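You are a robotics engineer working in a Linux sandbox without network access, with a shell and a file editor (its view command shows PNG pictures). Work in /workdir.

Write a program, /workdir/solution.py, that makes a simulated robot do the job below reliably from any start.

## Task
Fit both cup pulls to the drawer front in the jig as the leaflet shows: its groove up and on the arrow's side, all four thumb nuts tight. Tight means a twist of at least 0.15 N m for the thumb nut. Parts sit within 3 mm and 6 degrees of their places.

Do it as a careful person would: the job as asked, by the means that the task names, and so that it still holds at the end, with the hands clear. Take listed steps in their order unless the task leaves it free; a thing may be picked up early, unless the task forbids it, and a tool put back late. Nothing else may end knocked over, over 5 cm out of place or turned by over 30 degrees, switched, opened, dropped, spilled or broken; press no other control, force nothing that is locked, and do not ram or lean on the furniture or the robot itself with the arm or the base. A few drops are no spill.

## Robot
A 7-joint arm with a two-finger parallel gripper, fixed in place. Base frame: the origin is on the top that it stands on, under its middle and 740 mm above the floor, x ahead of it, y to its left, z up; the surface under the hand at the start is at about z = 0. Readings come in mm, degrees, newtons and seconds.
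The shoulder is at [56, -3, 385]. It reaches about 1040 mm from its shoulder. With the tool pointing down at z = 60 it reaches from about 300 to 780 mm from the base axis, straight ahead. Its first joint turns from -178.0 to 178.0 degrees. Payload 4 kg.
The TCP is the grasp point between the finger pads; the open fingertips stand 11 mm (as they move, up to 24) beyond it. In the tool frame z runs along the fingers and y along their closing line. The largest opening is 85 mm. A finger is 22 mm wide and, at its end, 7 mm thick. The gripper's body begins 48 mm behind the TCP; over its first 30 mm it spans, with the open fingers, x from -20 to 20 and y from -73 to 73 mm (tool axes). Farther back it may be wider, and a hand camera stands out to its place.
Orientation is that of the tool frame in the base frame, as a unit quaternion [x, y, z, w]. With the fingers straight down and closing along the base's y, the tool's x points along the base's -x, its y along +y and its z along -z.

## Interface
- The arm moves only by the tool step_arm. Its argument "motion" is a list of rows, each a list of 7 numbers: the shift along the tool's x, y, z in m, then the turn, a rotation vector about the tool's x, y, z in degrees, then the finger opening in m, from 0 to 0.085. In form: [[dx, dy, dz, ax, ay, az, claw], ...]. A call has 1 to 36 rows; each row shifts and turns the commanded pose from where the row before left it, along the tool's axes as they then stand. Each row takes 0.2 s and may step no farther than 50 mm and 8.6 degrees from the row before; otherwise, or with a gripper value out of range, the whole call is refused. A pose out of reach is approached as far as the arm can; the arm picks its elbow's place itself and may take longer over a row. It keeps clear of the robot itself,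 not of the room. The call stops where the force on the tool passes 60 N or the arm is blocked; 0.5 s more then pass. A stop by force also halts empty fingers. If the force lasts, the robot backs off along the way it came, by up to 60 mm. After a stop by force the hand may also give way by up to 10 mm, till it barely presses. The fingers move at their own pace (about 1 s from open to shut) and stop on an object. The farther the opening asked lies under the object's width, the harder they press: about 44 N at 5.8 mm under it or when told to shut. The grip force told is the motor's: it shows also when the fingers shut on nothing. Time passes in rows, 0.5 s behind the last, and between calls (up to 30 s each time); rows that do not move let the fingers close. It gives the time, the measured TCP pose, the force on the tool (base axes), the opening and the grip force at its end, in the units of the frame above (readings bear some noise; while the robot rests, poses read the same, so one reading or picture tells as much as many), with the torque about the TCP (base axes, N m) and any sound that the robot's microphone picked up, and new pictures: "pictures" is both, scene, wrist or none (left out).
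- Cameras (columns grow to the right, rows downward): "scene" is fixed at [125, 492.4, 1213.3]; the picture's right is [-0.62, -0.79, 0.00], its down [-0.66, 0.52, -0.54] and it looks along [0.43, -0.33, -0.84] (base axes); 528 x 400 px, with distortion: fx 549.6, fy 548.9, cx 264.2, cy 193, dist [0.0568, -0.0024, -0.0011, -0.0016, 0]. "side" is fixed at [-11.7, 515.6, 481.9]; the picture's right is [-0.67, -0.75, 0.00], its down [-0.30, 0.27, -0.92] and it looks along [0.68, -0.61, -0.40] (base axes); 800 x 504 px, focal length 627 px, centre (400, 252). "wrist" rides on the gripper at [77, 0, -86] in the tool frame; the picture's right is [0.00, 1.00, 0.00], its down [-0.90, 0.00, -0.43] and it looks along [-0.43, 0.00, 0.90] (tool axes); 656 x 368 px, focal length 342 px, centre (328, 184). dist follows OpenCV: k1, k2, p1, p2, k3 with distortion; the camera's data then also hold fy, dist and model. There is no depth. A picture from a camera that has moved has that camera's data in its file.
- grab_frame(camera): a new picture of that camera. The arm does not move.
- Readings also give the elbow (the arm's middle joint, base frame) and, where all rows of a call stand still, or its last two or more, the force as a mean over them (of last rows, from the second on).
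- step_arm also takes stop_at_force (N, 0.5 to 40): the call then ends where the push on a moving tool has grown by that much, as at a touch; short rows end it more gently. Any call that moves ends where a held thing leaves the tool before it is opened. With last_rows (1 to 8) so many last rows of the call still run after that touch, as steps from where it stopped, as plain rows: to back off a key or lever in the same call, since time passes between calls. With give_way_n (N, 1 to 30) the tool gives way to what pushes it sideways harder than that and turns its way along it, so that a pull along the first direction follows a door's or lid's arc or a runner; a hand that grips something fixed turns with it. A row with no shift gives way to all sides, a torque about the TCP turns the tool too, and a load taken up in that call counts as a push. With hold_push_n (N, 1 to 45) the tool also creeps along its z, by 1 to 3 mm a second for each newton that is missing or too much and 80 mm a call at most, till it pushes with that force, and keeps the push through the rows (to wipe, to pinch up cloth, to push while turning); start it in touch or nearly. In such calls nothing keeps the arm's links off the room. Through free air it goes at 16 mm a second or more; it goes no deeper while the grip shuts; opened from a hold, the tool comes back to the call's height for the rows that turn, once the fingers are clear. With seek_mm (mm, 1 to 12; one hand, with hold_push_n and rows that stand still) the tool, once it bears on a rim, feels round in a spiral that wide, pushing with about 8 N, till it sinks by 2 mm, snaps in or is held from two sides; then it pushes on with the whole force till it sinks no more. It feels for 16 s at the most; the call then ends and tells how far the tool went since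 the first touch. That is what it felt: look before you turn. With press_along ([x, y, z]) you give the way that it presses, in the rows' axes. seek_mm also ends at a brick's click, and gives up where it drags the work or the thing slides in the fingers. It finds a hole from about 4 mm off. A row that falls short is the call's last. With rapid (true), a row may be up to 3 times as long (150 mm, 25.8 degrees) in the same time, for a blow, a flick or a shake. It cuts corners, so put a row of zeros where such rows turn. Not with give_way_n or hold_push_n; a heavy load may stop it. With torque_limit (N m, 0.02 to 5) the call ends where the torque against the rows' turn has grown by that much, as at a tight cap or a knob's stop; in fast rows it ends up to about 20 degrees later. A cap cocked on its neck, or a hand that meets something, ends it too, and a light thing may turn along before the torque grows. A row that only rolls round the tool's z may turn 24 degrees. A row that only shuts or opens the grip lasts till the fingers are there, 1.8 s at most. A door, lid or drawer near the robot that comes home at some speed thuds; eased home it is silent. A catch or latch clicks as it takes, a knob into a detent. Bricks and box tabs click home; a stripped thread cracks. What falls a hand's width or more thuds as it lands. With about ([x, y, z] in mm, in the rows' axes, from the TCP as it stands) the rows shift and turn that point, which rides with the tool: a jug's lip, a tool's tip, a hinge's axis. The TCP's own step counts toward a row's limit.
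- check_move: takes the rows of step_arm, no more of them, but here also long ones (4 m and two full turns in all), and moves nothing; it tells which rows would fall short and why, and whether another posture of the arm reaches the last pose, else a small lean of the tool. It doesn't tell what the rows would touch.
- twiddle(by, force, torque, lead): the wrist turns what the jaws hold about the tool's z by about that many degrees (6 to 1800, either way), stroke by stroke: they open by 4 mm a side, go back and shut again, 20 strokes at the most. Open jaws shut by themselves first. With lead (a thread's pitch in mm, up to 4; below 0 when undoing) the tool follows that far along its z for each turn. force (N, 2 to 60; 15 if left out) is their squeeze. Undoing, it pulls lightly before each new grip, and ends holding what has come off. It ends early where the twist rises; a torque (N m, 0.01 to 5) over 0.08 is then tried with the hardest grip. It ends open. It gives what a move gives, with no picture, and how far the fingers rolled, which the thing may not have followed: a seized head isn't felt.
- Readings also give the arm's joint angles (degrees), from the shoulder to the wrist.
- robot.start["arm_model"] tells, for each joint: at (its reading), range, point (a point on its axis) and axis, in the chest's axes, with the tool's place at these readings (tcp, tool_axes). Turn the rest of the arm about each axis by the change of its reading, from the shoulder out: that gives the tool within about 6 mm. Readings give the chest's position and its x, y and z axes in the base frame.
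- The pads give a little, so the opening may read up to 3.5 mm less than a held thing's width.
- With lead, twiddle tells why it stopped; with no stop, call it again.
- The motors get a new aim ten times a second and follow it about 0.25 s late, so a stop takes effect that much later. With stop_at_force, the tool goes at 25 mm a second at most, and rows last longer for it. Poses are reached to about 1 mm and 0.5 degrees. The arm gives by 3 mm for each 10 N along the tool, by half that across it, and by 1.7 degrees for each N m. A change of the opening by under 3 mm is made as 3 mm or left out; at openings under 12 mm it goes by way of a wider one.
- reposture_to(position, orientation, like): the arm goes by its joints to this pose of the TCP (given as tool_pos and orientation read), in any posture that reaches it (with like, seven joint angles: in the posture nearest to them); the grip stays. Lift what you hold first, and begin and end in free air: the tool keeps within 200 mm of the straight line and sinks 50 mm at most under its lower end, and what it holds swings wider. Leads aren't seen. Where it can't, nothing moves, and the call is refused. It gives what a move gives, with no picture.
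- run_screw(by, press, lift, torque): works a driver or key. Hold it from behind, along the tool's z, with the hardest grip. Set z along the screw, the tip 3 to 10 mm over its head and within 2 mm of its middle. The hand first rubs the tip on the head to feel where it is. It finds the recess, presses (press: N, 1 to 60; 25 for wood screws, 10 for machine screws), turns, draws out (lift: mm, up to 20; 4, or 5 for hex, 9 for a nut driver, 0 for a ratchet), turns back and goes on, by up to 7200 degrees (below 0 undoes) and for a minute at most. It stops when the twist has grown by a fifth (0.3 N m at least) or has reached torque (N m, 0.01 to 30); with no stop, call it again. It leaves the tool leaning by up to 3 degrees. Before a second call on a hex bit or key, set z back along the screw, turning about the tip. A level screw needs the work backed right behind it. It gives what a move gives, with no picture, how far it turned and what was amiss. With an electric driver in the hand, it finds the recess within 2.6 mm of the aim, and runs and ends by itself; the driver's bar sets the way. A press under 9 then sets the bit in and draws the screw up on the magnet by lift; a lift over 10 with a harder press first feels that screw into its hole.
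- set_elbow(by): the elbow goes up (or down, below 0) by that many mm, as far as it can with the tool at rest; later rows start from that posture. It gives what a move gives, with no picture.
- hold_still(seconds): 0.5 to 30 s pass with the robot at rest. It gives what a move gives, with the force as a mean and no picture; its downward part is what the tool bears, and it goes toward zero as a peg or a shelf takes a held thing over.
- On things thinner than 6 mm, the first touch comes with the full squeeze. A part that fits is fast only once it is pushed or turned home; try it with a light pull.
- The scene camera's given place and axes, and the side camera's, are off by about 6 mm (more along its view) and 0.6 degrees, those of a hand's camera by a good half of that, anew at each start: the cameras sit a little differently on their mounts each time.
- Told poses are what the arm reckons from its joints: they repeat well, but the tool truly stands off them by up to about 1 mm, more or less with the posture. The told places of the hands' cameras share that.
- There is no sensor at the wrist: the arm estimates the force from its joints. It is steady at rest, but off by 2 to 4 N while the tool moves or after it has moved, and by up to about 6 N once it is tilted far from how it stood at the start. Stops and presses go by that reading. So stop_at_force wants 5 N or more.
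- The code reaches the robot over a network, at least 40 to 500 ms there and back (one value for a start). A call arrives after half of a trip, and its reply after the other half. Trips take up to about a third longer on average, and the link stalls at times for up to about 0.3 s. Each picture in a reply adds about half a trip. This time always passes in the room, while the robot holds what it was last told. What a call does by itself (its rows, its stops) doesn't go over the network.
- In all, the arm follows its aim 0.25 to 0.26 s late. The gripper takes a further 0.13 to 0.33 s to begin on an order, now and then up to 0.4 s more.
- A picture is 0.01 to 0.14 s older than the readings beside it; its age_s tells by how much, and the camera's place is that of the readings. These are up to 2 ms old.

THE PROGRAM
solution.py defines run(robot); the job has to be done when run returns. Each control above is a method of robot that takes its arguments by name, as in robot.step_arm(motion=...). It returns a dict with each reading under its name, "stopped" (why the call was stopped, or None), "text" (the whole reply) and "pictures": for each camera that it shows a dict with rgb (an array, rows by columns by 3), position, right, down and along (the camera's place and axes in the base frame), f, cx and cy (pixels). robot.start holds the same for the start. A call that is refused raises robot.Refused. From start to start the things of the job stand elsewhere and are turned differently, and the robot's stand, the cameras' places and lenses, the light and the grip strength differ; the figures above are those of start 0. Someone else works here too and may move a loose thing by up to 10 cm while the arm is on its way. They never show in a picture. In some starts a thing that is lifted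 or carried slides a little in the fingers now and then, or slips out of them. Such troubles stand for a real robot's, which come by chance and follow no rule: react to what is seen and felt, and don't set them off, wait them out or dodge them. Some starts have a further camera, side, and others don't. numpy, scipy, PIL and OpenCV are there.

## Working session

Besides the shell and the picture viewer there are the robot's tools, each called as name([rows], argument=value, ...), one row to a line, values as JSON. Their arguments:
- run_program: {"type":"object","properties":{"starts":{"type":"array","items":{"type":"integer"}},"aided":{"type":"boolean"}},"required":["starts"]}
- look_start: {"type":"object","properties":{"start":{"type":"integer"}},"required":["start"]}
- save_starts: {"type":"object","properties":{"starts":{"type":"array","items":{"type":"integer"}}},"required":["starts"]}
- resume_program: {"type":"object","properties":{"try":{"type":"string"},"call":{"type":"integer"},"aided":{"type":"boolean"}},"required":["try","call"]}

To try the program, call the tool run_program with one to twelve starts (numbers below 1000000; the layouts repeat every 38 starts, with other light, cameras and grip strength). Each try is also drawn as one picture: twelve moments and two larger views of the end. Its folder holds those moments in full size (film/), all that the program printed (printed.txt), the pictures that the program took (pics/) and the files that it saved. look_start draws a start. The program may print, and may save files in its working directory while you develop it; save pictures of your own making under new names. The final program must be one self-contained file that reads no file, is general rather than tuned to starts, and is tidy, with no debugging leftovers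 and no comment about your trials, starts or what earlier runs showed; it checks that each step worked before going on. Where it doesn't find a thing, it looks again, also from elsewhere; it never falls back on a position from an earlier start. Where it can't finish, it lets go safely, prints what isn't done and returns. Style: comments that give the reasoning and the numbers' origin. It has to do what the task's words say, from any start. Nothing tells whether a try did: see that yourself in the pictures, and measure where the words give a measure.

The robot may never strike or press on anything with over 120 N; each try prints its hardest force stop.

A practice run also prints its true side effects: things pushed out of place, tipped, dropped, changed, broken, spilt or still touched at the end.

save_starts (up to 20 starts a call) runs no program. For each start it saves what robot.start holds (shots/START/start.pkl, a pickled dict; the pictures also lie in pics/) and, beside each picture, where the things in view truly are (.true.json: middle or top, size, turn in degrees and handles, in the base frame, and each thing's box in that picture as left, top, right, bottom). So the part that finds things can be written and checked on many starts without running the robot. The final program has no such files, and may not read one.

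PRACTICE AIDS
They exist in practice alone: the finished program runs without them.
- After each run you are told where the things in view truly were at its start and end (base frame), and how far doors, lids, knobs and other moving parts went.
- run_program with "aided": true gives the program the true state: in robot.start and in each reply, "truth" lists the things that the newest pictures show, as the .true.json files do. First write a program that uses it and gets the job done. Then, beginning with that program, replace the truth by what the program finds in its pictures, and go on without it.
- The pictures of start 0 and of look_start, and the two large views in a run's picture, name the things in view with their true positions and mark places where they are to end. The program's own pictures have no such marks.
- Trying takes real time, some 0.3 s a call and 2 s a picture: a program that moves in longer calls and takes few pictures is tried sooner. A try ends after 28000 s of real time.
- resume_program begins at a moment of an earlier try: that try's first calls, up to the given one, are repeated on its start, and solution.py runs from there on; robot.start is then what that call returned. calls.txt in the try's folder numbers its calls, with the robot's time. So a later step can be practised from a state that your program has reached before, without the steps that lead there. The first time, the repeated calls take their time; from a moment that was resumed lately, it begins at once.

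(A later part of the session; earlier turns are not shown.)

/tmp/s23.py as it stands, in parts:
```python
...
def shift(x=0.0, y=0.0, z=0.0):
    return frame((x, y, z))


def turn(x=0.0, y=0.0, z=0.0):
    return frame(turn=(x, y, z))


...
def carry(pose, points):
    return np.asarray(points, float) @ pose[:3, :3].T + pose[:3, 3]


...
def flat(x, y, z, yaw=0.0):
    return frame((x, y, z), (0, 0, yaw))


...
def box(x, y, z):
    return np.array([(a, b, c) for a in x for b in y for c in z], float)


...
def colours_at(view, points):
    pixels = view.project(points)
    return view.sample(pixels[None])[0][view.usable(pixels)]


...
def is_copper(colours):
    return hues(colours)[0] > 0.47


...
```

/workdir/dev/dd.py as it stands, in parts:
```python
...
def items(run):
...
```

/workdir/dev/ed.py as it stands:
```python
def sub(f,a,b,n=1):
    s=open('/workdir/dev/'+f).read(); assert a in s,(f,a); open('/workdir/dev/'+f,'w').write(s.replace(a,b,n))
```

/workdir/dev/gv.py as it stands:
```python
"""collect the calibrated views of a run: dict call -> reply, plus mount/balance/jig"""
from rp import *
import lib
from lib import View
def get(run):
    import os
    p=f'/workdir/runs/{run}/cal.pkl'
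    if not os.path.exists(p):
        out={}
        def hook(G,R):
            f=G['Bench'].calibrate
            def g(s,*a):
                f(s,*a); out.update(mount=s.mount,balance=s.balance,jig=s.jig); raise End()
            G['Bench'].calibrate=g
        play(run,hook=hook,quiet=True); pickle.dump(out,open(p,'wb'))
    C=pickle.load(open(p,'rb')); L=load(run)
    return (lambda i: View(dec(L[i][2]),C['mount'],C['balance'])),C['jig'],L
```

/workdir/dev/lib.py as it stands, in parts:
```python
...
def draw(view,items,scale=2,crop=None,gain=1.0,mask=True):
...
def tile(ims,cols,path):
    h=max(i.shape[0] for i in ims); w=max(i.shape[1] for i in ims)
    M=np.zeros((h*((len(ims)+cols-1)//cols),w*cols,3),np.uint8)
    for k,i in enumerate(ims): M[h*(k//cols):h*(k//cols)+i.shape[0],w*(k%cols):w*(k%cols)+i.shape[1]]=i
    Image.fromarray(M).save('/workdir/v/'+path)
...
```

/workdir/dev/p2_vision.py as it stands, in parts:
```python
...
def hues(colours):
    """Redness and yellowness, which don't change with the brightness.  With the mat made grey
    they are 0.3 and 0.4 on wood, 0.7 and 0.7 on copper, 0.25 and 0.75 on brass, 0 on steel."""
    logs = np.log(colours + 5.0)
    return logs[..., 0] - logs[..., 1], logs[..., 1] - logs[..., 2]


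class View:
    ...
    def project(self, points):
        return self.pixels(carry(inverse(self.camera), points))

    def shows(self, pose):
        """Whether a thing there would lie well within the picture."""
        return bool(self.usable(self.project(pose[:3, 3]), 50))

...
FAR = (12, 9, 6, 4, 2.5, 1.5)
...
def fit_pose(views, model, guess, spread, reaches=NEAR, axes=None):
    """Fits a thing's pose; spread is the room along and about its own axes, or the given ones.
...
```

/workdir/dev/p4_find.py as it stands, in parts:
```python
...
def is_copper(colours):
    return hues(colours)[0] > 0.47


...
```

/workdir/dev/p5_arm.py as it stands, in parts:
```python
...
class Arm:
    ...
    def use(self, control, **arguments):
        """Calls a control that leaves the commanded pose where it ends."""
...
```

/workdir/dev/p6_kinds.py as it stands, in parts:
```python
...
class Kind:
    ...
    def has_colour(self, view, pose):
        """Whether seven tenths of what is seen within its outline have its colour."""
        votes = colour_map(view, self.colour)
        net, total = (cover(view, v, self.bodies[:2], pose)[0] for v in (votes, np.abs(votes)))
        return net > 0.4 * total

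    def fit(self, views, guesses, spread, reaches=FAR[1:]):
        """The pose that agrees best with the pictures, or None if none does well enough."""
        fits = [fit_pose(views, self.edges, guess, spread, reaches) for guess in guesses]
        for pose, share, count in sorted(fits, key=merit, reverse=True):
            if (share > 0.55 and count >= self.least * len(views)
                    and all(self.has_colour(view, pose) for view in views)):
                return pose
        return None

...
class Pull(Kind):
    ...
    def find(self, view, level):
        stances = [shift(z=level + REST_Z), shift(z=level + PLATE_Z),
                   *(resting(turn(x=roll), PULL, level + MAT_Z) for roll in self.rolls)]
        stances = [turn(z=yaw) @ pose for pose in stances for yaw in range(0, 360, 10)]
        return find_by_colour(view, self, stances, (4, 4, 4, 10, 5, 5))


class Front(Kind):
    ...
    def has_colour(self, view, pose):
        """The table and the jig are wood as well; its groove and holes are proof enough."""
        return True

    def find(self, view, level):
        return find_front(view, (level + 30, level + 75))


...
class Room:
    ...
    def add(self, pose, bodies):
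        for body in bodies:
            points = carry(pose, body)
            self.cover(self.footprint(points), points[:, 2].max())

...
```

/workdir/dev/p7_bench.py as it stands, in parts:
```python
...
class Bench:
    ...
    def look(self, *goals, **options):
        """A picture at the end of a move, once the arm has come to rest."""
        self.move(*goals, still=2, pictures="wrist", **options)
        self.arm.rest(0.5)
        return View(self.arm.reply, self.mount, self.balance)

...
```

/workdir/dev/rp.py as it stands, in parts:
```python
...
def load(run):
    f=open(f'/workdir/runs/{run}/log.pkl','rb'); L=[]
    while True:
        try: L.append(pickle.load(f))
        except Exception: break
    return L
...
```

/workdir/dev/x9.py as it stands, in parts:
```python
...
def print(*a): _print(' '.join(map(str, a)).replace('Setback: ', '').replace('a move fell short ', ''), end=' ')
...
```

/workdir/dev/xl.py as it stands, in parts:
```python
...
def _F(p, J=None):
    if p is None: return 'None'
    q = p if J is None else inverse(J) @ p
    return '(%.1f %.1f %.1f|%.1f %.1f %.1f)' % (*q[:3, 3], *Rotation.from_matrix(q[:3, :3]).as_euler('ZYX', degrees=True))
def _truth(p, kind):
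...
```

run_program(starts=[17,18,20,21,22,23,33,34], aided=true)

```text
start 17: the program ran to its end; ended at 603 s after 160 calls; force stops 0; side effects: none; picture: runs/024_start17/film.png
truly, at the start (base frame, mm): drawer front middle [650.0, -193.0, 27.0], turned -180.0 degrees; copper cup pull middle [915.0, -140.0, 41.0], turned -180.0 degrees; copper cup pull middle [915.0, -25.0, 41.0], turned -180.0 degrees; thick washer middle [415.0, -160.0, 19.0], turned -180.0 degrees; thick washer middle [355.0, -160.0, 19.0], turned -180.0 degrees; thick washer middle [415.0, -105.0, 19.0], turned -180.0 degrees; thick washer middle [355.0, -105.0, 19.0], turned -180.0 degrees; thumb nut middle [415.0, -35.0, 16.0], turned 180.0 degrees; thumb nut middle [355.0, -35.0, 16.0], turned 180.0 degrees; thumb nut middle [399.0, 36.0, 16.0], turned -154.0 degrees; thumb nut middle [342.0, 23.0, 16.0], turned -19.0 degrees; pull jig middle [650.0, -90.0, 32.0], turned -180.0 degrees; drawer project board middle [650.0, -70.0, 19.0], turned -180.0 degrees
truly, at the end (base frame, mm): drawer front middle [651.0, -164.0, 27.0], turned -180.0 degrees; copper cup pull middle [725.0, -90.0, 57.0], turned 180.0 degrees; copper cup pull middle [576.0, -90.0, 57.0], turned 180.0 degrees; thick washer middle [415.0, -160.0, 19.0], turned 180.0 degrees; thick washer middle [355.0, -160.0, 19.0], turned 180.0 degrees; thick washer middle [415.0, -105.0, 19.0], turned 180.0 degrees; thick washer middle [355.0, -105.0, 19.0], turned 180.0 degrees; thumb nut middle [415.0, -35.0, 16.0], turned 180.0 degrees; thumb nut middle [355.0, -35.0, 16.0], turned 180.0 degrees; thumb nut middle [399.0, 36.0, 16.0], turned -154.0 degrees; thumb nut middle [342.0,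 23.0, 16.0], turned -19.0 degrees
(DROP pull). (DROP ront). no loose drawer front can be found and taken. no loose drawer front can be found and taken. no loose drawer front can be found and taken. no loose drawer front can be found and taken. no loose drawer front can be found and taken. Stopped: 6 tries have failed. Not done: 1 x drawer front to fit, 4 x washer to fit, 4 x thumb nut to fit, 4 x thumb nut to tighten.

start 18: the program ran to its end; ended at 717 s after 270 calls; force stops 0; side effects: none; picture: runs/024_start18/film.png
truly, at the start (base frame, mm): drawer front middle [600.0, -193.0, 27.0], turned -180.0 degrees; copper cup pull middle [865.0, -140.0, 41.0], turned -180.0 degrees; copper cup pull middle [865.0, -25.0, 41.0], turned -180.0 degrees; thick washer middle [365.0, -160.0, 19.0], turned -180.0 degrees; thick washer middle [305.0, -160.0, 19.0], turned -180.0 degrees; thick washer middle [365.0, -105.0, 19.0], turned -180.0 degrees; thick washer middle [305.0, -105.0, 19.0], turned -180.0 degrees; thumb nut middle [365.0, -35.0, 16.0], turned 180.0 degrees; thumb nut middle [305.0, -35.0, 16.0], turned 180.0 degrees; thumb nut middle [365.0, 25.0, 16.0], turned 180.0 degrees; thumb nut middle [303.0, 10.0, 16.0], turned -90.0 degrees
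truly, at the end (base frame, mm): drawer front middle [599.0, -90.0, 63.0], turned 180.0 degrees; copper cup pull middle [674.0, -89.0, 57.0], turned 180.0 degrees; copper cup pull middle [525.0, -89.0, 57.0], turned 180.0 degrees; thick washer middle [643.0, -95.0, 72.0], turned 179.0 degrees; thick washer middle [493.0, -95.0, 72.0], turned 166.0 degrees; thick washer middle [706.0, -95.0, 72.0], turned -180.0 degrees; thick washer middle [556.0, -95.0, 72.0], turned 178.0 degrees; thumb nut middle [706.0, -95.0, 85.0], turned -161.0 degrees; thumb nut middle [642.0, -95.0, 85.0], turned -153.0 degrees; thumb nut middle [493.0, -95.0, 85.0], turned -110.0 degrees; thumb nut middle [557.0, -95.0, 85.0], turned -101.0 degrees; pull jig middle [600.0, -90.0, 32.0], turned 180.0 degrees; drawer project board middle [600.0, -70.0, 19.0], turned -180.0 degrees
(DROP pull). (DROP  nut). (DROP  nut). (DROP  nut). Done.

start 20: the program ran to its end; ended at 678 s after 145 calls; force stops 0; side effects: none; picture: runs/024_start20/film.png
truly, at the start (base frame, mm): drawer front middle [600.0, -143.0, 27.0], turned -180.0 degrees; copper cup pull middle [865.0, -90.0, 41.0], turned -180.0 degrees; copper cup pull middle [865.0, 25.0, 41.0], turned -180.0 degrees; thick washer middle [365.0, -110.0, 19.0], turned -180.0 degrees; thick washer middle [305.0, -110.0, 19.0], turned -180.0 degrees; thick washer middle [365.0, -55.0, 19.0], turned -180.0 degrees; thick washer middle [305.0, -55.0, 19.0], turned -180.0 degrees; thumb nut middle [365.0, 15.0, 16.0], turned 180.0 degrees; thumb nut middle [305.0, 15.0, 16.0], turned 180.0 degrees; thumb nut middle [365.0, 75.0, 16.0], turned 180.0 degrees; thumb nut middle [305.0, 75.0, 16.0], turned 180.0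 degrees; drawer leaflet middle [677.0, -368.0, 133.0], turned -165.0 degrees
truly, at the end (base frame, mm): drawer front middle [600.0, -143.0, 27.0], turned -180.0 degrees; copper cup pull middle [691.0, 57.0, 24.0], turned 178.0 degrees; copper cup pull middle [675.0, -40.0, 57.0], turned 180.0 degrees; thick washer middle [365.0, -110.0, 19.0], turned 180.0 degrees; thick washer middle [305.0, -110.0, 19.0], turned 180.0 degrees; thick washer middle [365.0, -55.0, 19.0], turned 180.0 degrees; thick washer middle [305.0, -55.0, 19.0], turned 180.0 degrees; thumb nut middle [365.0, 15.0, 16.0], turned 180.0 degrees; thumb nut middle [305.0, 15.0, 16.0], turned 180.0 degrees; thumb nut middle [365.0, 75.0, 16.0], turned 180.0 degrees; thumb nut middle [305.0, 75.0, 16.0], turned 180.0 degrees
(DROP pull). the pull isn't seen where it was. (DROP pull). no loose pull can be found and taken. no loose pull can be found and taken. no loose pull can be found and taken. no loose pull can be found and taken. Stopped: 6 tries have failed. Not done: 1 x pull to fit, 1 x drawer front to fit, 4 x washer to fit, 4 x thumb nut to fit, 4 x thumb nut to tighten.

start 21: the program ran to its end; ended at 694 s after 196 calls; force stops 0; side effects: none; picture: runs/024_start21/film.png
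truly, at the start (base frame, mm): drawer front middle [600.0, -193.0, 27.0], turned -180.0 degrees; copper cup pull middle [865.0, -140.0, 41.0], turned -180.0 degrees; copper cup pull middle [865.0, -25.0, 41.0], turned -180.0 degrees; thick washer middle [365.0, -160.0, 19.0], turned -180.0 degrees; thick washer middle [305.0, -160.0, 19.0], turned -180.0 degrees; thick washer middle [365.0, -105.0, 19.0], turned -180.0 degrees; thick washer middle [305.0, -105.0, 19.0], turned -180.0 degrees; thumb nut middle [365.0, -35.0, 16.0], turned 180.0 degrees; thumb nut middle [305.0, -35.0, 16.0], turned 180.0 degrees; thumb nut middle [365.0, 25.0, 16.0], turned 180.0 degrees; thumb nut middle [300.0, 14.0, 16.0], turned 81.0 degrees; drawer leaflet middle [568.0, -390.0, 133.0], turned -175.0 degrees; pull jig middle [600.0, -90.0, 32.0], turned -180.0 degrees; drawer project board middle [600.0, -70.0, 19.0], turned -180.0 degrees
truly, at the end (base frame, mm): drawer front middle [601.0, -170.0, 27.0], turned -179.0 degrees; copper cup pull middle [525.0, -90.0, 57.0], turned -180.0 degrees; copper cup pull middle [675.0, -89.0, 57.0], turned -180.0 degrees; thick washer middle [365.0, -160.0, 19.0], turned -180.0 degrees; thick washer middle [305.0, -160.0, 19.0], turned -180.0 degrees; thick washer middle [365.0, -105.0, 19.0], turned -180.0 degrees; thick washer middle [305.0, -105.0, 19.0], turned -180.0 degrees; thumb nut middle [365.0, -35.0, 16.0], turned -180.0 degrees; thumb nut middle [305.0, -35.0, 16.0], turned -180.0 degrees; thumb nut middle [365.0, 25.0, 16.0], turned -180.0 degrees; thumb nut middle [300.0, 14.0, 16.0], turned 81.0 degrees
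(DROP pull). the pull isn't seen where it was. (DROP ront). no loose drawer front can be found and taken. no loose drawer front can be found and taken. no loose drawer front can be found and taken. no loose drawer front can be found and taken. no loose drawer front can be found and taken. Stopped: 6 tries have failed. Not done: 1 x drawer front to fit, 4 x washer to fit, 4 x thumb nut to fit, 4 x thumb nut to tighten.

start 22: the program ran to its end; ended at 1220 s after 363 calls; force stops 0; side effects: none; picture: runs/024_start22/film.png
truly, at the start (base frame, mm): drawer front middle [650.0, -143.0, 27.0], turned -180.0 degrees; copper cup pull middle [915.0, -90.0, 41.0], turned -180.0 degrees; copper cup pull middle [915.0, 25.0, 41.0], turned -180.0 degrees; thick washer middle [415.0, -110.0, 19.0], turned -180.0 degrees; thick washer middle [355.0, -110.0, 19.0], turned -180.0 degrees; thick washer middle [415.0, -55.0, 19.0], turned -180.0 degrees; thick washer middle [355.0, -55.0, 19.0], turned -180.0 degrees; thumb nut middle [415.0, 15.0, 16.0], turned 180.0 degrees; thumb nut middle [355.0, 15.0, 16.0], turned 180.0 degrees; thumb nut middle [415.0, 75.0, 16.0], turned 180.0 degrees; thumb nut middle [355.0, 75.0, 16.0], turned 180.0 degrees; pull jig middle [650.0, -40.0, 32.0], turned -180.0 degrees; drawer project board middle [650.0, -20.0, 19.0], turned -180.0 degrees
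truly, at the end (base frame, mm): drawer front middle [651.0, -40.0, 63.0], turned 180.0 degrees; copper cup pull middle [726.0, -40.0, 57.0], turned -180.0 degrees; copper cup pull middle [576.0, -40.0, 57.0], turned -180.0 degrees; thick washer middle [694.0, -46.0, 72.0], turned -138.0 degrees; thick washer middle [545.0, -47.0, 72.0], turned 166.0 degrees; thick washer middle [758.0, -46.0, 72.0], turned -174.0 degrees; thick washer middle [609.0, -46.0, 72.0], turned -172.0 degrees; thumb nut middle [608.0, -46.0, 85.0], turned 5.0 degrees; thumb nut middle [544.0, -46.0, 85.0], turned 45.0 degrees; thumb nut middle [758.0, -46.0, 85.0], turned 161.0 degrees; thumb nut middle [694.0, -46.0, 85.0], turned 165.0 degrees; pull jig middle [651.0, -40.0, 32.0], turned 180.0 degrees; drawer project board middle [650.0, -20.0, 19.0], turned -180.0 degrees
(DROP pull). reposture_to was refused (it found no way there; nothing moved). (stopped in row 2: the held thing left the tool; the commanded pose is now the measured one). (DROP  nut). (DROP  nut). (stopped in row 16: the held thing left the tool; the commanded pose is now the measured one). (DROP  nut). (DROP  nut). Done.

start 23: the program ran to its end; ended at 630 s after 172 calls; force stops 0; side effects: none; picture: runs/024_start23/film.png
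truly, at the start (base frame, mm): drawer front middle [650.0, -193.0, 27.0], turned -180.0 degrees; copper cup pull middle [915.0, -140.0, 41.0], turned -180.0 degrees; copper cup pull middle [915.0, -25.0, 41.0], turned -180.0 degrees; thick washer middle [415.0, -160.0, 19.0], turned -180.0 degrees; thick washer middle [355.0, -160.0, 19.0], turned -180.0 degrees; thick washer middle [415.0, -105.0, 19.0], turned -180.0 degrees; thick washer middle [355.0, -105.0, 19.0], turned -180.0 degrees; thumb nut middle [415.0, -35.0, 16.0], turned 180.0 degrees; thumb nut middle [355.0, -35.0, 16.0], turned 180.0 degrees; thumb nut middle [428.0, 37.0, 16.0], turned 158.0 degrees; thumb nut middle [355.0, 25.0, 16.0], turned 180.0 degrees; drawer leaflet middle [728.0, -396.0, 133.0], turned -168.0 degrees
truly, at the end (base frame, mm): drawer front middle [650.0, -196.0, 27.0], turned 178.0 degrees; copper cup pull middle [725.0, -90.0, 57.0], turned 180.0 degrees; copper cup pull middle [731.0, -152.0, 37.0], turned -178.0 degrees; thick washer middle [415.0, -160.0, 19.0], turned -180.0 degrees; thick washer middle [355.0, -160.0, 19.0], turned -180.0 degrees; thick washer middle [415.0, -105.0, 19.0], turned -180.0 degrees; thick washer middle [355.0, -105.0, 19.0], turned -180.0 degrees; thumb nut middle [415.0, -35.0, 16.0], turned -180.0 degrees; thumb nut middle [355.0, -35.0, 16.0], turned -180.0 degrees; thumb nut middle [428.0, 37.0, 16.0], turned 158.0 degrees; thumb nut middle [355.0, 25.0, 16.0], turned -180.0 degrees
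(DROP pull). (DROP pull). no loose pull can be found and taken. no loose pull can be found and taken. no loose pull can be found and taken. no loose pull can be found and taken. no loose pull can be found and taken. Stopped: 6 tries have failed. Not done: 1 x pull to fit, 1 x drawer front to fit, 4 x washer to fit, 4 x thumb nut to fit, 4 x thumb nut to tighten.

start 33: the program ran to its end; ended at 373 s after 110 calls; force stops 0; side effects: none; picture: runs/024_start33/film.png
truly, at the start (base frame, mm): drawer front middle [600.0, -143.0, 27.0], turned -180.0 degrees; copper cup pull middle [865.0, -90.0, 41.0], turned -180.0 degrees; copper cup pull middle [865.0, 25.0, 41.0], turned -180.0 degrees; thick washer middle [365.0, -110.0, 19.0], turned -180.0 degrees; thick washer middle [305.0, -110.0, 19.0], turned -180.0 degrees; thick washer middle [365.0, -55.0, 19.0], turned -180.0 degrees; thick washer middle [305.0, -55.0, 19.0], turned -180.0 degrees; thumb nut middle [365.0, 15.0, 16.0], turned 180.0 degrees; thumb nut middle [305.0, 15.0, 16.0], turned 180.0 degrees; thumb nut middle [365.0, 75.0, 16.0], turned 180.0 degrees; thumb nut middle [321.0, 93.0, 16.0], turned -119.0 degrees; drawer leaflet middle [517.0, -365.0, 133.0], turned -165.0 degrees; pull jig middle [600.0, -40.0, 32.0], turned -180.0 degrees; drawer project board middle [600.0, -20.0, 19.0], turned -180.0 degrees
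truly, at the end (base frame, mm): drawer front middle [600.0, -143.0, 27.0], turned 180.0 degrees; copper cup pull middle [627.0, -53.0, 48.0], turned 108.0 degrees; copper cup pull middle [636.0, -53.0, 77.0], turned -178.0 degrees; thick washer middle [365.0, -110.0, 19.0], turned 180.0 degrees; thick washer middle [305.0, -110.0, 19.0], turned 180.0 degrees; thick washer middle [365.0, -55.0, 19.0], turned 180.0 degrees; thick washer middle [305.0, -55.0, 19.0], turned 180.0 degrees; thumb nut middle [365.0, 15.0, 16.0], turned 180.0 degrees; thumb nut middle [305.0, 15.0, 16.0], turned 180.0 degrees; thumb nut middle [365.0, 75.0, 16.0], turned 180.0 degrees; thumb nut middle [321.0, 93.0, 16.0], turned -119.0 degrees; pull jig middle [564.0, -41.0, 32.0], turned 179.0 degrees; drawer project board middle [600.0, -20.0, 19.0], turned -180.0 degrees; drawer leaflet middle [517.0, -365.0, 133.0], turned -165.0 degrees
(DROP pull). the way to the pull at +75 mm along the jig is barred. (out of reach). the way to the pull at +75 mm along the jig is barred. (out of reach). the way to the pull at +75 mm along the jig is barred. Stopped: 6 tries have failed. Not done: 2 x pull to fit, 1 x drawer front to fit, 4 x washer to fit, 4 x thumb nut to fit, 4 x thumb nut to tighten.

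start 34: the program ran to its end; ended at 751 s after 184 calls; force stops 0; side effects: none; picture: runs/024_start34/film.png
truly, at the start (base frame, mm): drawer front middle [600.0, -143.0, 27.0], turned -180.0 degrees; copper cup pull middle [865.0, -90.0, 41.0], turned -180.0 degrees; copper cup pull middle [865.0, 25.0, 41.0], turned -180.0 degrees; thick washer middle [365.0, -110.0, 19.0], turned -180.0 degrees; thick washer middle [305.0, -110.0, 19.0], turned -180.0 degrees; thick washer middle [365.0, -55.0, 19.0], turned -180.0 degrees; thick washer middle [305.0, -55.0, 19.0], turned -180.0 degrees; thumb nut middle [365.0, 15.0, 16.0], turned 180.0 degrees; thumb nut middle [305.0, 15.0, 16.0], turned 180.0 degrees; thumb nut middle [365.0, 75.0, 16.0], turned 180.0 degrees; thumb nut middle [290.0, 90.0, 16.0], turned 59.0 degrees; drawer leaflet middle [603.0, -330.0, 133.0], turned 170.0 degrees; pull jig middle [600.0, -40.0, 32.0], turned -180.0 degrees; drawer project board middle [600.0, -20.0, 19.0], turned -180.0 degrees
truly, at the end (base frame, mm): drawer front middle [600.0, -86.0, 38.0], turned 180.0 degrees; copper cup pull middle [526.0, -40.0, 57.0], turned 180.0 degrees; copper cup pull middle [675.0, -40.0, 57.0], turned -179.0 degrees; thick washer middle [365.0, -110.0, 19.0], turned -180.0 degrees; thick washer middle [305.0, -110.0, 19.0], turned -180.0 degrees; thick washer middle [365.0, -55.0, 19.0], turned -180.0 degrees; thick washer middle [305.0, -55.0, 19.0], turned -180.0 degrees; thumb nut middle [365.0, 15.0, 16.0], turned -180.0 degrees; thumb nut middle [305.0, 15.0, 16.0], turned -180.0 degrees; thumb nut middle [365.0, 75.0, 16.0], turned -180.0 degrees; thumb nut middle [290.0, 90.0, 16.0], turned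 59.0 degrees
(DROP pull). (DROP pull). the pull isn't seen where it was. (DROP ront). no loose drawer front can be found and taken. no loose drawer front can be found and taken. no loose drawer front can be found and taken. no loose drawer front can be found and taken. no loose drawer front can be found and taken. Stopped: 6 tries have failed. Not done: 1 x drawer front to fit, 4 x washer to fit, 4 x thumb nut to fit, 4 x thumb nut to tighten.
```

```bash
cd /workdir/runs; for s in 20 23 33 34; do echo == $s; sed -n '3,$p' 024_start$s/trace.txt | awk '!/seat/' | head -24 | cut -c1-130; done; ls 024_start33/film | head -20
```

```text
== 20
#15 measure pull (865.1 -90.1 39.4|0.1 0.0 0.3) true 865 -90 41 y-180 t0
#19  took lean 20 roll -7 w 41.7 cost 0
#22 SETBACK a move fell short (DROP pull)
#25 jig (600.1 -40.0 0.6|-0.1 0.0 0.0)
#29 measure pull None hint (767.5 -97.9 38.6|0.0 0.0 0.0)
#31 measure pull (865.1 25.1 39.0|-0.2 0.2 -0.3) true 865 25 41 y-180 t0
#35  took lean 20 roll 2 w 42.0 cost 0
#44  in (0.3 0.0 0.5|-0.3 -0.2 0.1)
#49 measure pull (675.6 -39.9 54.9|-0.2 0.4 -0.0) true 676 -40 57 y180 t0
#49  sits True (0.5 0.2 -0.2|-0.1 0.4 -0.0)
#51 measure pull (805.5 -142.2 27.1|-10.2 1.7 113.0) true 804 -144 27 y171 t113
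#51  plan ('park', '(-110.0 112.0 31.9|0.0 0.0 113.0)')
#52 SETBACK the pull isn't seen where it was
#55 jig (600.1 -40.0 0.6|-0.1 0.0 0.0)
#57 measure pull (805.5 -142.5 26.4|-10.1 1.3 113.4) true 804 -144 27 y171 t113
#57  plan ('park', '(-110.0 112.0 31.9|0.0 0.0 113.0)')
#61  took lean 25 roll 2 w 25.5 cost 45
#64 SETBACK a move fell short (DROP pull)
#66 jig (600.1 -40.0 0.6|-0.1 0.0 0.0)
#70 measure pull None hint (687.4 -29.2 38.6|0.0 0.0 0.0)
#72 measure pull (690.9 54.4 26.0|-2.3 -1.2 -132.3) true 691 57 24 y178 t129
#72  plan None
#86 SETBACK no loose pull can be found and taken
#88 jig (600.1 -40.0 0.6|-0.1 0.0 0.0)
== 23
#15 measure pull (914.9 -140.4 38.5|0.1 0.1 0.9) true 915 -140 41 y-180 t0
#19  took lean 30 roll -9 w 41.9 cost 0
#22 SETBACK a move fell short (DROP pull)
#25 jig (650.1 -90.1 0.3|-0.0 0.0 -0.0)
#27 measure pull (728.6 -150.9 44.9|-5.4 -0.7 17.9) true 728 -151 47 y175 t18
#31  took lean 18 roll 82 w 68.8 cost 40
#49  rub True
#50  in (0.5 -0.7 0.4|0.3 0.3 0.3)
#55 measure pull (725.5 -90.6 54.6|0.2 0.1 -0.5) true 726 -90 57 y-180 t0
#55  sits True (0.4 -0.5 -0.1|0.2 0.1 -0.5)
#57 measure pull (914.9 -25.2 39.2|0.2 -0.3 -0.3) true 915 -25 41 y-180 t0
#61  took lean 25 roll -2 w 41.9 cost 0
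#64 SETBACK a move fell short (DROP pull)
#66 jig (650.1 -90.1 0.3|-0.0 0.0 -0.0)
#70 measure pull None hint (704.6 -121.5 38.3|0.0 0.0 0.0)
#81 measure pull None hint (730.7 -149.2 33.5|1.4 -0.2 59.1)
#88 SETBACK no loose pull can be found and taken
#90 jig (650.1 -90.1 0.3|-0.0 0.0 -0.0)
#101 measure pull None hint (730.4 -148.6 32.8|1.7 -0.2 58.9)
#108 SETBACK no loose pull can be found and taken
#110 jig (650.1 -90.1 0.3|-0.0 0.0 -0.0)
#114 measure pull None hint (725.0 -146.8 23.8|2.5 6.2 62.6)
#130 SETBACK no loose pull can be found and taken
#132 jig (650.1 -90.1 0.3|-0.0 0.0 -0.0)
== 33
#16 measure pull (865.0 -89.6 37.7|-0.1 0.1 1.2) true 865 -90 41 y-180 t0
#20  took lean 20 roll -7 w 41.7 cost 0
#23 SETBACK a move fell short (DROP pull)
#26 jig (600.2 -39.4 -0.5|-0.1 -0.0 0.0)
#29 measure pull (765.0 -102.2 43.4|1.6 -2.9 14.5) true 765 -103 48 y-178 t15
#33  took lean 15 roll -10 w 41.7 cost 0
#37  SLID (-0.9 -0.0 -0.5|0.2 0.7 0.4)
#43  rub True
#44  in (-0.7 0.0 0.4|0.4 0.1 0.2)
#50 measure pull None hint (674.5 -39.4 54.4|0.4 0.1 0.2)
#53 measure pull (865.2 25.5 37.5|-0.0 0.2 1.1) true 865 25 41 y-180 t0
#57  took lean 20 roll 2 w 41.7 cost 0
#62 SETBACK the way to the pull at +75 mm along the jig is barred
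#63 SETBACK a move fell short (out of reach)
#65  SLID (0.6 -0.2 -0.4|0.1 -4.3 0.1)
#76 jig (564.1 -40.9 -0.5|-1.4 -0.0 0.0)
#78 measure pull (707.1 64.1 28.2|-0.5 -5.0 25.3) true 708 62 32 y180 t28
#82  took lean 26 roll 2 w 42.1 cost 30
#84  SLID (-0.8 0.5 2.7|-0.0 -2.0 0.7)
#86  SLID (-1.2 0.1 -2.9|-0.0 2.5 0.7)
#87 SETBACK the way to the pull at +75 mm along the jig is barred
#88 SETBACK a move fell short (out of reach)
#90  SLID (3.9 0.1 -2.6|0.1 -7.5 0.5)
#96 jig (564.1 -40.9 -0.5|-1.4 -0.0 0.0)
== 34
#15 measure pull (865.3 -90.3 38.7|-0.2 0.3 -0.9) true 865 -90 41 y-180 t0
#19  took lean 20 roll -6 w 41.5 cost 0
#22 SETBACK a move fell short (DROP pull)
#25 jig (600.4 -40.2 0.1|-0.1 -0.0 -0.0)
#29 measure pull None hint (786.2 -96.7 38.1|0.0 0.0 0.0)
#31 measure pull (865.4 24.8 38.8|0.0 -0.2 -1.4) true 865 25 41 y180 t0
#35  took lean 20 roll 2 w 41.5 cost 0
#37  SLID (0.3 0.0 0.5|0.1 -1.4 -0.4)
#43  in (-0.5 0.1 0.4|0.3 0.2 -0.0)
#48 measure pull (675.4 -40.2 54.1|0.6 -0.1 -1.4) true 675 -40 57 y-179 t0
#48  sits True (0.0 0.1 -0.5|0.7 -0.1 -1.4)
#50 measure pull (844.7 -134.4 34.0|-52.3 21.2 12.8) true 844 -135 37 y128 t25
#54  took lean 15 roll 48 w 41.9 cost 0
#57 SETBACK a move fell short (DROP pull)
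#60 jig (600.4 -40.2 0.1|-0.1 -0.0 -0.0)
#62 measure pull (773.0 -119.2 34.9|-50.4 3.7 -6.3) true 773 -120 39 y130 t7
#63 SETBACK the pull isn't seen where it was
#66 jig (600.4 -40.2 0.1|-0.1 -0.0 -0.0)
#68 measure pull (772.8 -119.4 35.8|-50.1 5.3 -5.6) true 773 -120 39 y130 t7
#72  took lean 15 roll -49 w 68.5 cost 40
#74  SLID (-0.8 -0.2 0.4|0.2 2.7 -0.6)
#81  in (-0.0 -0.1 0.6|-0.2 -0.3 0.1)
#86 measure pull (525.4 -40.6 54.4|0.2 -0.2 -1.0) true 526 -40 57 y180 t0
#86  sits True (-0.0 -0.5 -0.2|0.2 -0.2 -1.0)
00_0s.png
01_25s.png
02_55s.png
03_85s.png
04_104s.png
05_131s.png
06_161s.png
07_195s.png
08_232s.png
09_274s.png
10_326s.png
11_373s.png
```

```bash
cd /workdir/dev; cat > mv.py <<'EOF'
"""python mv.py RUN kind x,y,z,yaw,pitch,roll i j k ... : overlay & fit shares"""
import gv
from lib import *
run,kn,p=sys.argv[1:4]; idx=list(map(int,sys.argv[4:])); kind=[k for k in KINDS if kn in k.name][0]
x,y,z,a,b,c=map(float,p.split(',')); P=flat(x,y,z,a)@turn(y=b)@turn(x=c)
V,jig,L=gv.get(run); ims=[]; vs=[]
half={'pull':95,'front':300}.get(kn,45)
def F(q): return '(%.1f %.1f %.1f|%.1f %.1f %.1f)' % (*q[:3, 3], *Rotation.from_matrix(q[:3, :3]).as_euler('ZYX', degrees=True))
for i in idx:
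    if not L[i][2].get('pictures'): continue
    v=V(i); vs.append(v); q,share,count=fit_pose([v],kind.edges,P,(3,3,4,5,5,3),FAR[1:])
    print(i,F(q),'%.2f'%share,count,'colour',kind.has_colour(v,P),'found',[F(f) for f in kind.find(v,jig[2,3])])
    u,w=v.project(P[:3,3]).astype(int); ims.append(draw(v,[(P,kind.edges)],240/half,(max(u-half,0),max(w-half,0),u+half,w+half),1.2,mask=False))
for a,b in zip(vs,vs[1:]):
    q,share,count=fit_pose([a,b],kind.edges,P,(3,3,4,5,5,3),FAR[1:]); print('pair',F(q),'%.2f'%share,count)
tile(ims,min(len(ims),4),'a.png')
EOF
python mv.py 024_start33 pull 675,-40,54.4,0,0,0 46 47 48 49 50
```

```text
47 (674.9 -39.1 51.9|0.3 0.9 0.7) 0.84 203 colour False found []
48 (674.7 -39.9 53.3|-0.1 -0.6 -0.2) 0.69 164 colour True found ['(674.7 -39.9 53.3|-0.1 -0.6 -0.2)']
49 (676.0 -39.8 52.6|-0.1 -0.5 0.9) 0.85 214 colour False found []
50 (675.0 -40.1 54.3|-0.4 0.7 -0.6) 0.85 196 colour True found ['(675.0 -40.0 54.4|-0.4 0.7 -0.6)']
pair (675.0 -39.6 53.5|0.0 -0.1 -1.3) 0.77 366
pair (675.5 -40.1 53.7|0.4 -0.5 1.5) 0.73 362
pair (675.5 -40.4 54.0|0.2 -0.1 0.4) 0.81 391
```

View /workdir/v/a.png

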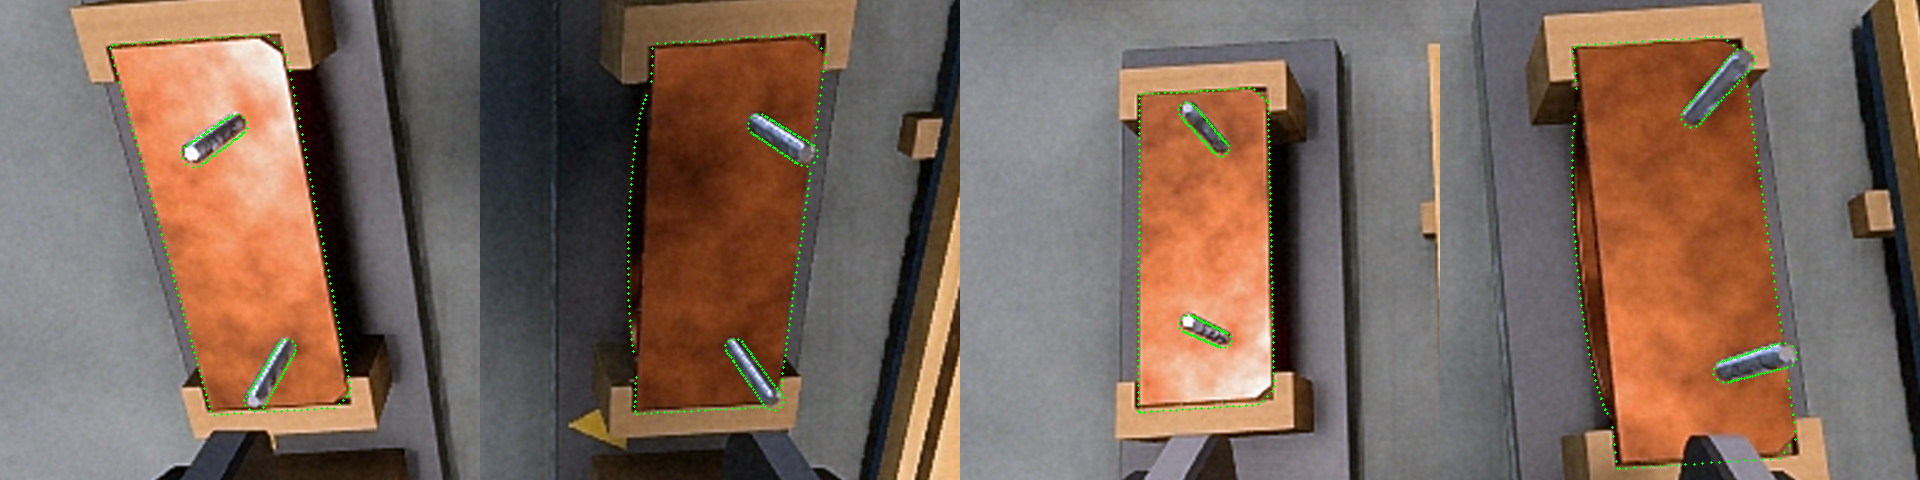

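```bash
cd /workdir/dev; cat > hue.py <<'EOF'
import gv,glob
from lib import *
import matplotlib; matplotlib.use('Agg')
EOF
python -c "import matplotlib" 2>&1; cat > hue.py <<'EOF'
import gv,glob,pickle
from lib import *
D={}
for run in sorted(r.split('/')[-1] for r in glob.glob('/workdir/runs/02[0134]_start*')):
    V,jig,L=gv.get(run); C=[];W=[];views=[]
    for i,(n,k,r) in enumerate(L[:130]):
        if i>9 and r.get('pictures') and r['grip_width']>80:
            v=V(i)
            for t in r['truth']:
                if 'cup' in t['name'] and t['tilt']<2:
                    P=flat(*np.add(t['centre'],(0,0,-2.5)),t['yaw']+180)
                    if not v.shows(P) or any('front' in q['name'] and q['centre'][2]>40 for q in r['truth']): continue
                    c=colours_at(v,carry(P,box(range(-45,46,3),range(-15,16,3),(0,))))
                    if len(c)>200: C.append(c)
            w=colours_at(v,carry(jig,box([s*x for s in(-1,1) for x in (132,134,135,15,17,18)],range(-24,25,4),(54,))))
            if not any('front' in q['name'] and q['centre'][2]>40 for q in r['truth']): W.append(w)
            for t in r['truth']:
                if 'front' in t['name'] and t['tilt']<2:
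                    P=flat(*np.add(t['centre'],(0,0,8)),t['yaw']+180); W.append(colours_at(v,carry(P,box(range(-140,141,10),(-22,-16,8,12),(0,)))))
    D[run]=(C,np.vstack(W),v.full)
pickle.dump(D,open('/tmp/hue.pkl','wb'))
EOF
timeout 570 python hue.py; cat > hue2.py <<'EOF'
from lib import *
import pickle
D=pickle.load(open('/tmp/hue.pkl','rb'))
def new(c):
    r,y=hues(c); return (r>0.47)|((r>0.22)&(r>y+0.04))
for run,(C,W,full) in D.items():
    old=sorted(is_copper(c).mean() for c in C); nw=sorted(new(c).mean() for c in C); r,y=hues(W); worst=min(C,key=lambda c:is_copper(c).mean()); rr,yy=hues(worst)
    print(run[2:],'old',np.round(old[:3],2),'new',np.round(nw[:3],2),'worst r%.2f y%.2f R%.0f'%(np.median(rr),np.median(yy),np.median(worst[:,0])/full*255),'| wood r%.2f y%.2f old %.3f new %.3f'%(np.median(r),np.median(y),is_copper(W).mean(),new(W).mean()))
EOF
python hue2.py
```

```text
Traceback (most recent call last):
  File "<string>", line 1, in <module>
    import matplotlib
ModuleNotFoundError: No module named 'matplotlib'
0_start0 old [0.91 0.91 0.92] new [0.94 0.94 0.95] worst r0.60 y0.51 R156 | wood r0.27 y0.35 old 0.012 new 0.018
0_start10 old [0.89 0.9  0.9 ] new [0.92 0.93 0.93] worst r0.61 y0.48 R133 | wood r0.22 y0.26 old 0.000 new 0.000
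0_start13 old [0.87 0.89 0.9 ] new [0.91 0.93 0.93] worst r0.63 y0.53 R141 | wood r0.24 y0.29 old 0.000 new 0.001
0_start15 old [0.69 0.77 0.86] new [0.92 0.93 0.94] worst r0.54 y0.38 R208 | wood r0.22 y0.31 old 0.000 new 0.000
0_start16 old [0.46 0.72 0.74] new [0.87 0.91 0.94] worst r0.45 y0.33 R241 | wood r0.24 y0.33 old 0.000 new 0.000
0_start3 old [0.31 0.65 0.68] new [0.59 0.8  0.93] worst r0.36 y0.29 R254 | wood r0.24 y0.35 old 0.000 new 0.001
0_start31 old [0.87 0.88 0.9 ] new [0.92 0.93 0.93] worst r0.69 y0.69 R87 | wood r0.21 y0.36 old 0.000 new 0.000
0_start7 old [0.46 0.53 0.64] new [0.65 0.83 0.9 ] worst r0.45 y0.30 R244 | wood r0.25 y0.32 old 0.000 new 0.000
1_start13 old [0.89 0.91 0.91] new [0.94 0.94 0.94] worst r0.67 y0.59 R129 | wood r0.25 y0.29 old 0.000 new 0.002
1_start15 old [0.68 0.76 0.85] new [0.92 0.93 0.93] worst r0.53 y0.39 R208 | wood r0.22 y0.31 old 0.000 new 0.000
1_start16 old [0.45 0.72 0.74] new [0.86 0.92 0.94] worst r0.44 y0.33 R241 | wood r0.25 y0.33 old 0.000 new 0.000
1_start3 old [0.32 0.63 0.65] new [0.58 0.74 0.93] worst r0.36 y0.30 R254 | wood r0.24 y0.35 old 0.000 new 0.000
3_start24 old [0.81 0.85 0.87] new [0.91 0.93 0.94] worst r0.55 y0.38 R218 | wood r0.24 y0.30 old 0.000 new 0.000
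3_start25 old [0.85 0.89 0.89] new [0.93 0.94 0.95] worst r0.59 y0.43 R216 | wood r0.27 y0.35 old 0.000 new 0.000
3_start26 old [0.77 0.79 0.89] new [0.94 0.94 0.94] worst r0.54 y0.44 R201 | wood r0.22 y0.33 old 0.000 new 0.000
3_start27 old [0.8  0.88 0.89] new [0.93 0.93 0.94] worst r0.56 y0.38 R217 | wood r0.26 y0.32 old 0.000 new 0.000
3_start28 old [0.87 0.89 0.89] new [0.93 0.93 0.94] worst r0.54 y0.40 R208 | wood r0.23 y0.29 old 0.000 new 0.000
3_start29 old [0.74 0.81 0.87] new [0.89 0.9  0.92] worst r0.52 y0.42 R230 | wood r0.21 y0.32 old 0.000 new 0.000
3_start30 old [0.89 0.9  0.9 ] new [0.93 0.94 0.94] worst r0.71 y0.66 R87 | wood r0.24 y0.32 old 0.000 new 0.000
3_start32 old [0.74 0.83 0.9 ] new [0.94 0.94 0.95] worst r0.56 y0.45 R221 | wood r0.26 y0.34 old 0.000 new 0.000
4_start17 old [0.82 0.87 0.87] new [0.92 0.92 0.92] worst r0.54 y0.36 R220 | wood r0.26 y0.30 old 0.000 new 0.000
4_start18 old [0.9 0.9 0.9] new [0.92 0.93 0.93] worst r0.64 y0.56 R112 | wood r0.26 y0.31 old 0.000 new 0.004
4_start20 old [0.55 0.69 0.78] new [0.91 0.92 0.92] worst r0.50 y0.33 R241 | wood r0.25 y0.31 old 0.000 new 0.000
4_start21 old [0.28 0.61 0.73] new [0.82 0.92 0.92] worst r0.37 y0.28 R253 | wood r0.21 y0.27 old 0.000 new 0.000
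4_start22 old [0.76 0.84 0.9 ] new [0.93 0.93 0.94] worst r0.55 y0.39 R205 | wood r0.25 y0.31 old 0.000 new 0.000
4_start23 old [0.7  0.83 0.89] new [0.92 0.93 0.93] worst r0.56 y0.39 R226 | wood r0.25 y0.31 old 0.000 new 0.000
4_start33 old [0.31 0.52 0.56] new [0.7  0.78 0.91] worst r0.31 y0.22 R219 | wood r0.25 y0.35 old 0.042 new 0.044
4_start34 old [0.65 0.72 0.78] new [0.8  0.82 0.84] worst r0.52 y0.43 R250 | wood r0.26 y0.31 old 0.000 new 0.000
```

```bash
cd /workdir/dev; cat > /tmp/e.py <<'EOF'
from ed import sub
sub('p4_find.py','''    return hues(colours)[0] > 0.47
''','''    """Its sheen washes it out to wood's redness, but leaves it less yellow."""
    red, yellow = hues(colours)
    return (red > 0.47) | (red > np.maximum(yellow + 0.04, 0.22))
''')
sub('p6_kinds.py','''and all(self.has_colour(view, pose)''','''and any(self.has_colour(view, pose)''')
EOF
PYTHONPATH=. python /tmp/e.py; grep -n "ront" ../runs/024_start34/trace.txt | head -8 | cut -c1-140; python - <<'EOF'
from rp import *
for run,key,a in (('024_start34','front',95),('024_start23','cup',66)):
    L=load(run)
    for i in range(a,a+22):
        r=L[i][2]
        if r.get('pictures'): print(run,i,[(t['centre'],t['yaw'],t['tilt']) for t in r['truth'] if key in t['name'] and t['centre'][2]<50])
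EOF
```

```text
29:#88 measure front (599.1 -143.6 34.8|0.2 -0.0 -0.3) true 599 -143 27 y-180 t0
31:#96 SETBACK a move fell short (DROP ront)
33:#104 measure front None hint (601.8 -54.6 38.1|0.0 0.0 0.0)
34:#118 SETBACK no loose drawer front can be found and taken
36:#134 SETBACK no loose drawer front can be found and taken
38:#150 SETBACK no loose drawer front can be found and taken
40:#166 SETBACK no loose drawer front can be found and taken
42:#182 SETBACK no loose drawer front can be found and taken
024_start34 97 [([600.0, -86.0, 38.0], 180.0, 62)]
024_start34 98 [([600.0, -86.0, 38.0], 180.0, 62)]
024_start34 99 [([600.0, -86.0, 38.0], 180.0, 62)]
024_start34 100 [([600.0, -86.0, 38.0], 180.0, 62)]
024_start34 101 [([600.0, -86.0, 38.0], 180.0, 62)]
024_start34 104 [([600.0, -86.0, 38.0], 180.0, 62)]
024_start34 105 [([600.0, -86.0, 38.0], 180.0, 62)]
024_start34 106 [([600.0, -86.0, 38.0], 180.0, 62)]
024_start34 107 [([600.0, -86.0, 38.0], 180.0, 62)]
024_start34 108 [([600.0, -86.0, 38.0], 180.0, 62)]
024_start34 109 [([600.0, -86.0, 38.0], 180.0, 62)]
024_start34 110 [([600.0, -86.0, 38.0], 180.0, 62)]
024_start34 111 [([600.0, -86.0, 38.0], 180.0, 62)]
024_start34 112 [([600.0, -86.0, 38.0], 180.0, 62)]
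024_start34 113 [([600.0, -86.0, 38.0], 180.0, 62)]
024_start34 114 [([600.0, -86.0, 38.0], 180.0, 62)]
024_start34 115 [([600.0, -86.0, 38.0], 180.0, 62)]
024_start34 116 [([600.0, -86.0, 38.0], 180.0, 62)]
024_start23 66 [([731.0, -152.0, 37.0], -178.0, 66)]
024_start23 67 [([731.0, -152.0, 37.0], -178.0, 66)]
024_start23 68 [([731.0, -152.0, 37.0], -178.0, 66)]
024_start23 69 [([731.0, -152.0, 37.0], -178.0, 66)]
024_start23 70 [([731.0, -152.0, 37.0], -178.0, 66)]
024_start23 71 [([731.0, -152.0, 37.0], -178.0, 66)]
024_start23 72 [([731.0, -152.0, 37.0], -178.0, 66)]
024_start23 73 [([731.0, -152.0, 37.0], -178.0, 66)]
024_start23 74 [([731.0, -152.0, 37.0], -178.0, 66)]
024_start23 75 [([731.0, -152.0, 37.0], -178.0, 66)]
024_start23 76 [([731.0, -152.0, 37.0], -178.0, 66)]
024_start23 77 [([731.0, -152.0, 37.0], -178.0, 66)]
024_start23 78 [([731.0, -152.0, 37.0], -178.0, 66)]
024_start23 79 [([731.0, -152.0, 37.0], -178.0, 66)]
024_start23 80 [([731.0, -152.0, 37.0], -178.0, 66)]
024_start23 81 [([731.0, -152.0, 37.0], -178.0, 66)]
024_start23 82 [([731.0, -152.0, 37.0], -178.0, 66)]
024_start23 83 [([731.0, -152.0, 37.0], -178.0, 66)]
024_start23 84 [([731.0, -152.0, 37.0], -178.0, 66)]
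024_start23 85 [([731.0, -152.0, 37.0], -178.0, 66)]
024_start23 86 [([731.0, -152.0, 37.0], -178.0, 66)]
024_start23 87 [([731.0, -152.0, 37.0], -178.0, 66)]
```

```bash
cd /workdir/dev; python mv.py 024_start23 pull 731,-150,33.5,2,0,66 78 79 80 81; cp ../v/a.png ../v/b.png; python - <<'EOF'
import gv
from lib import *
V,jig,L=gv.get('024_start34')
P=flat(600,-86,38)@turn(x=62)@shift(z=8)
ims=[draw(V(i),[(P,front_edges)] if i==104 else [],1,None,1.1,mask=False) for i in (99,100,104)]
b=np.array(Image.open('/workdir/v/b.png')); b=cv2.resize(b,(1968,492))
tile([np.vstack([np.hstack(ims),b])],1,'a.png')
EOF
```

```text
78 (729.3 -147.7 31.9|3.4 2.5 61.2) 0.64 160 colour True found []
79 (730.4 -149.7 36.0|2.1 1.5 65.6) 0.51 130 colour True found ['(723.7 -90.1 52.7|-0.0 -0.0 0.7)']
80 (733.0 -148.3 30.2|2.2 1.8 65.6) 0.57 141 colour True found ['(726.4 -87.7 51.9|-0.7 -1.1 0.9)', '(734.2 -147.2 27.3|1.7 0.9 64.7)']
81 (730.5 -148.4 32.6|1.7 0.9 61.5) 0.56 136 colour True found ['(725.1 -88.8 54.6|-0.1 -0.1 -2.3)']
pair (729.8 -149.8 34.2|2.4 2.2 65.3) 0.51 262
pair (730.2 -149.6 35.6|2.0 2.3 65.7) 0.45 225
pair (730.4 -149.4 33.8|1.9 1.4 62.5) 0.48 238
```

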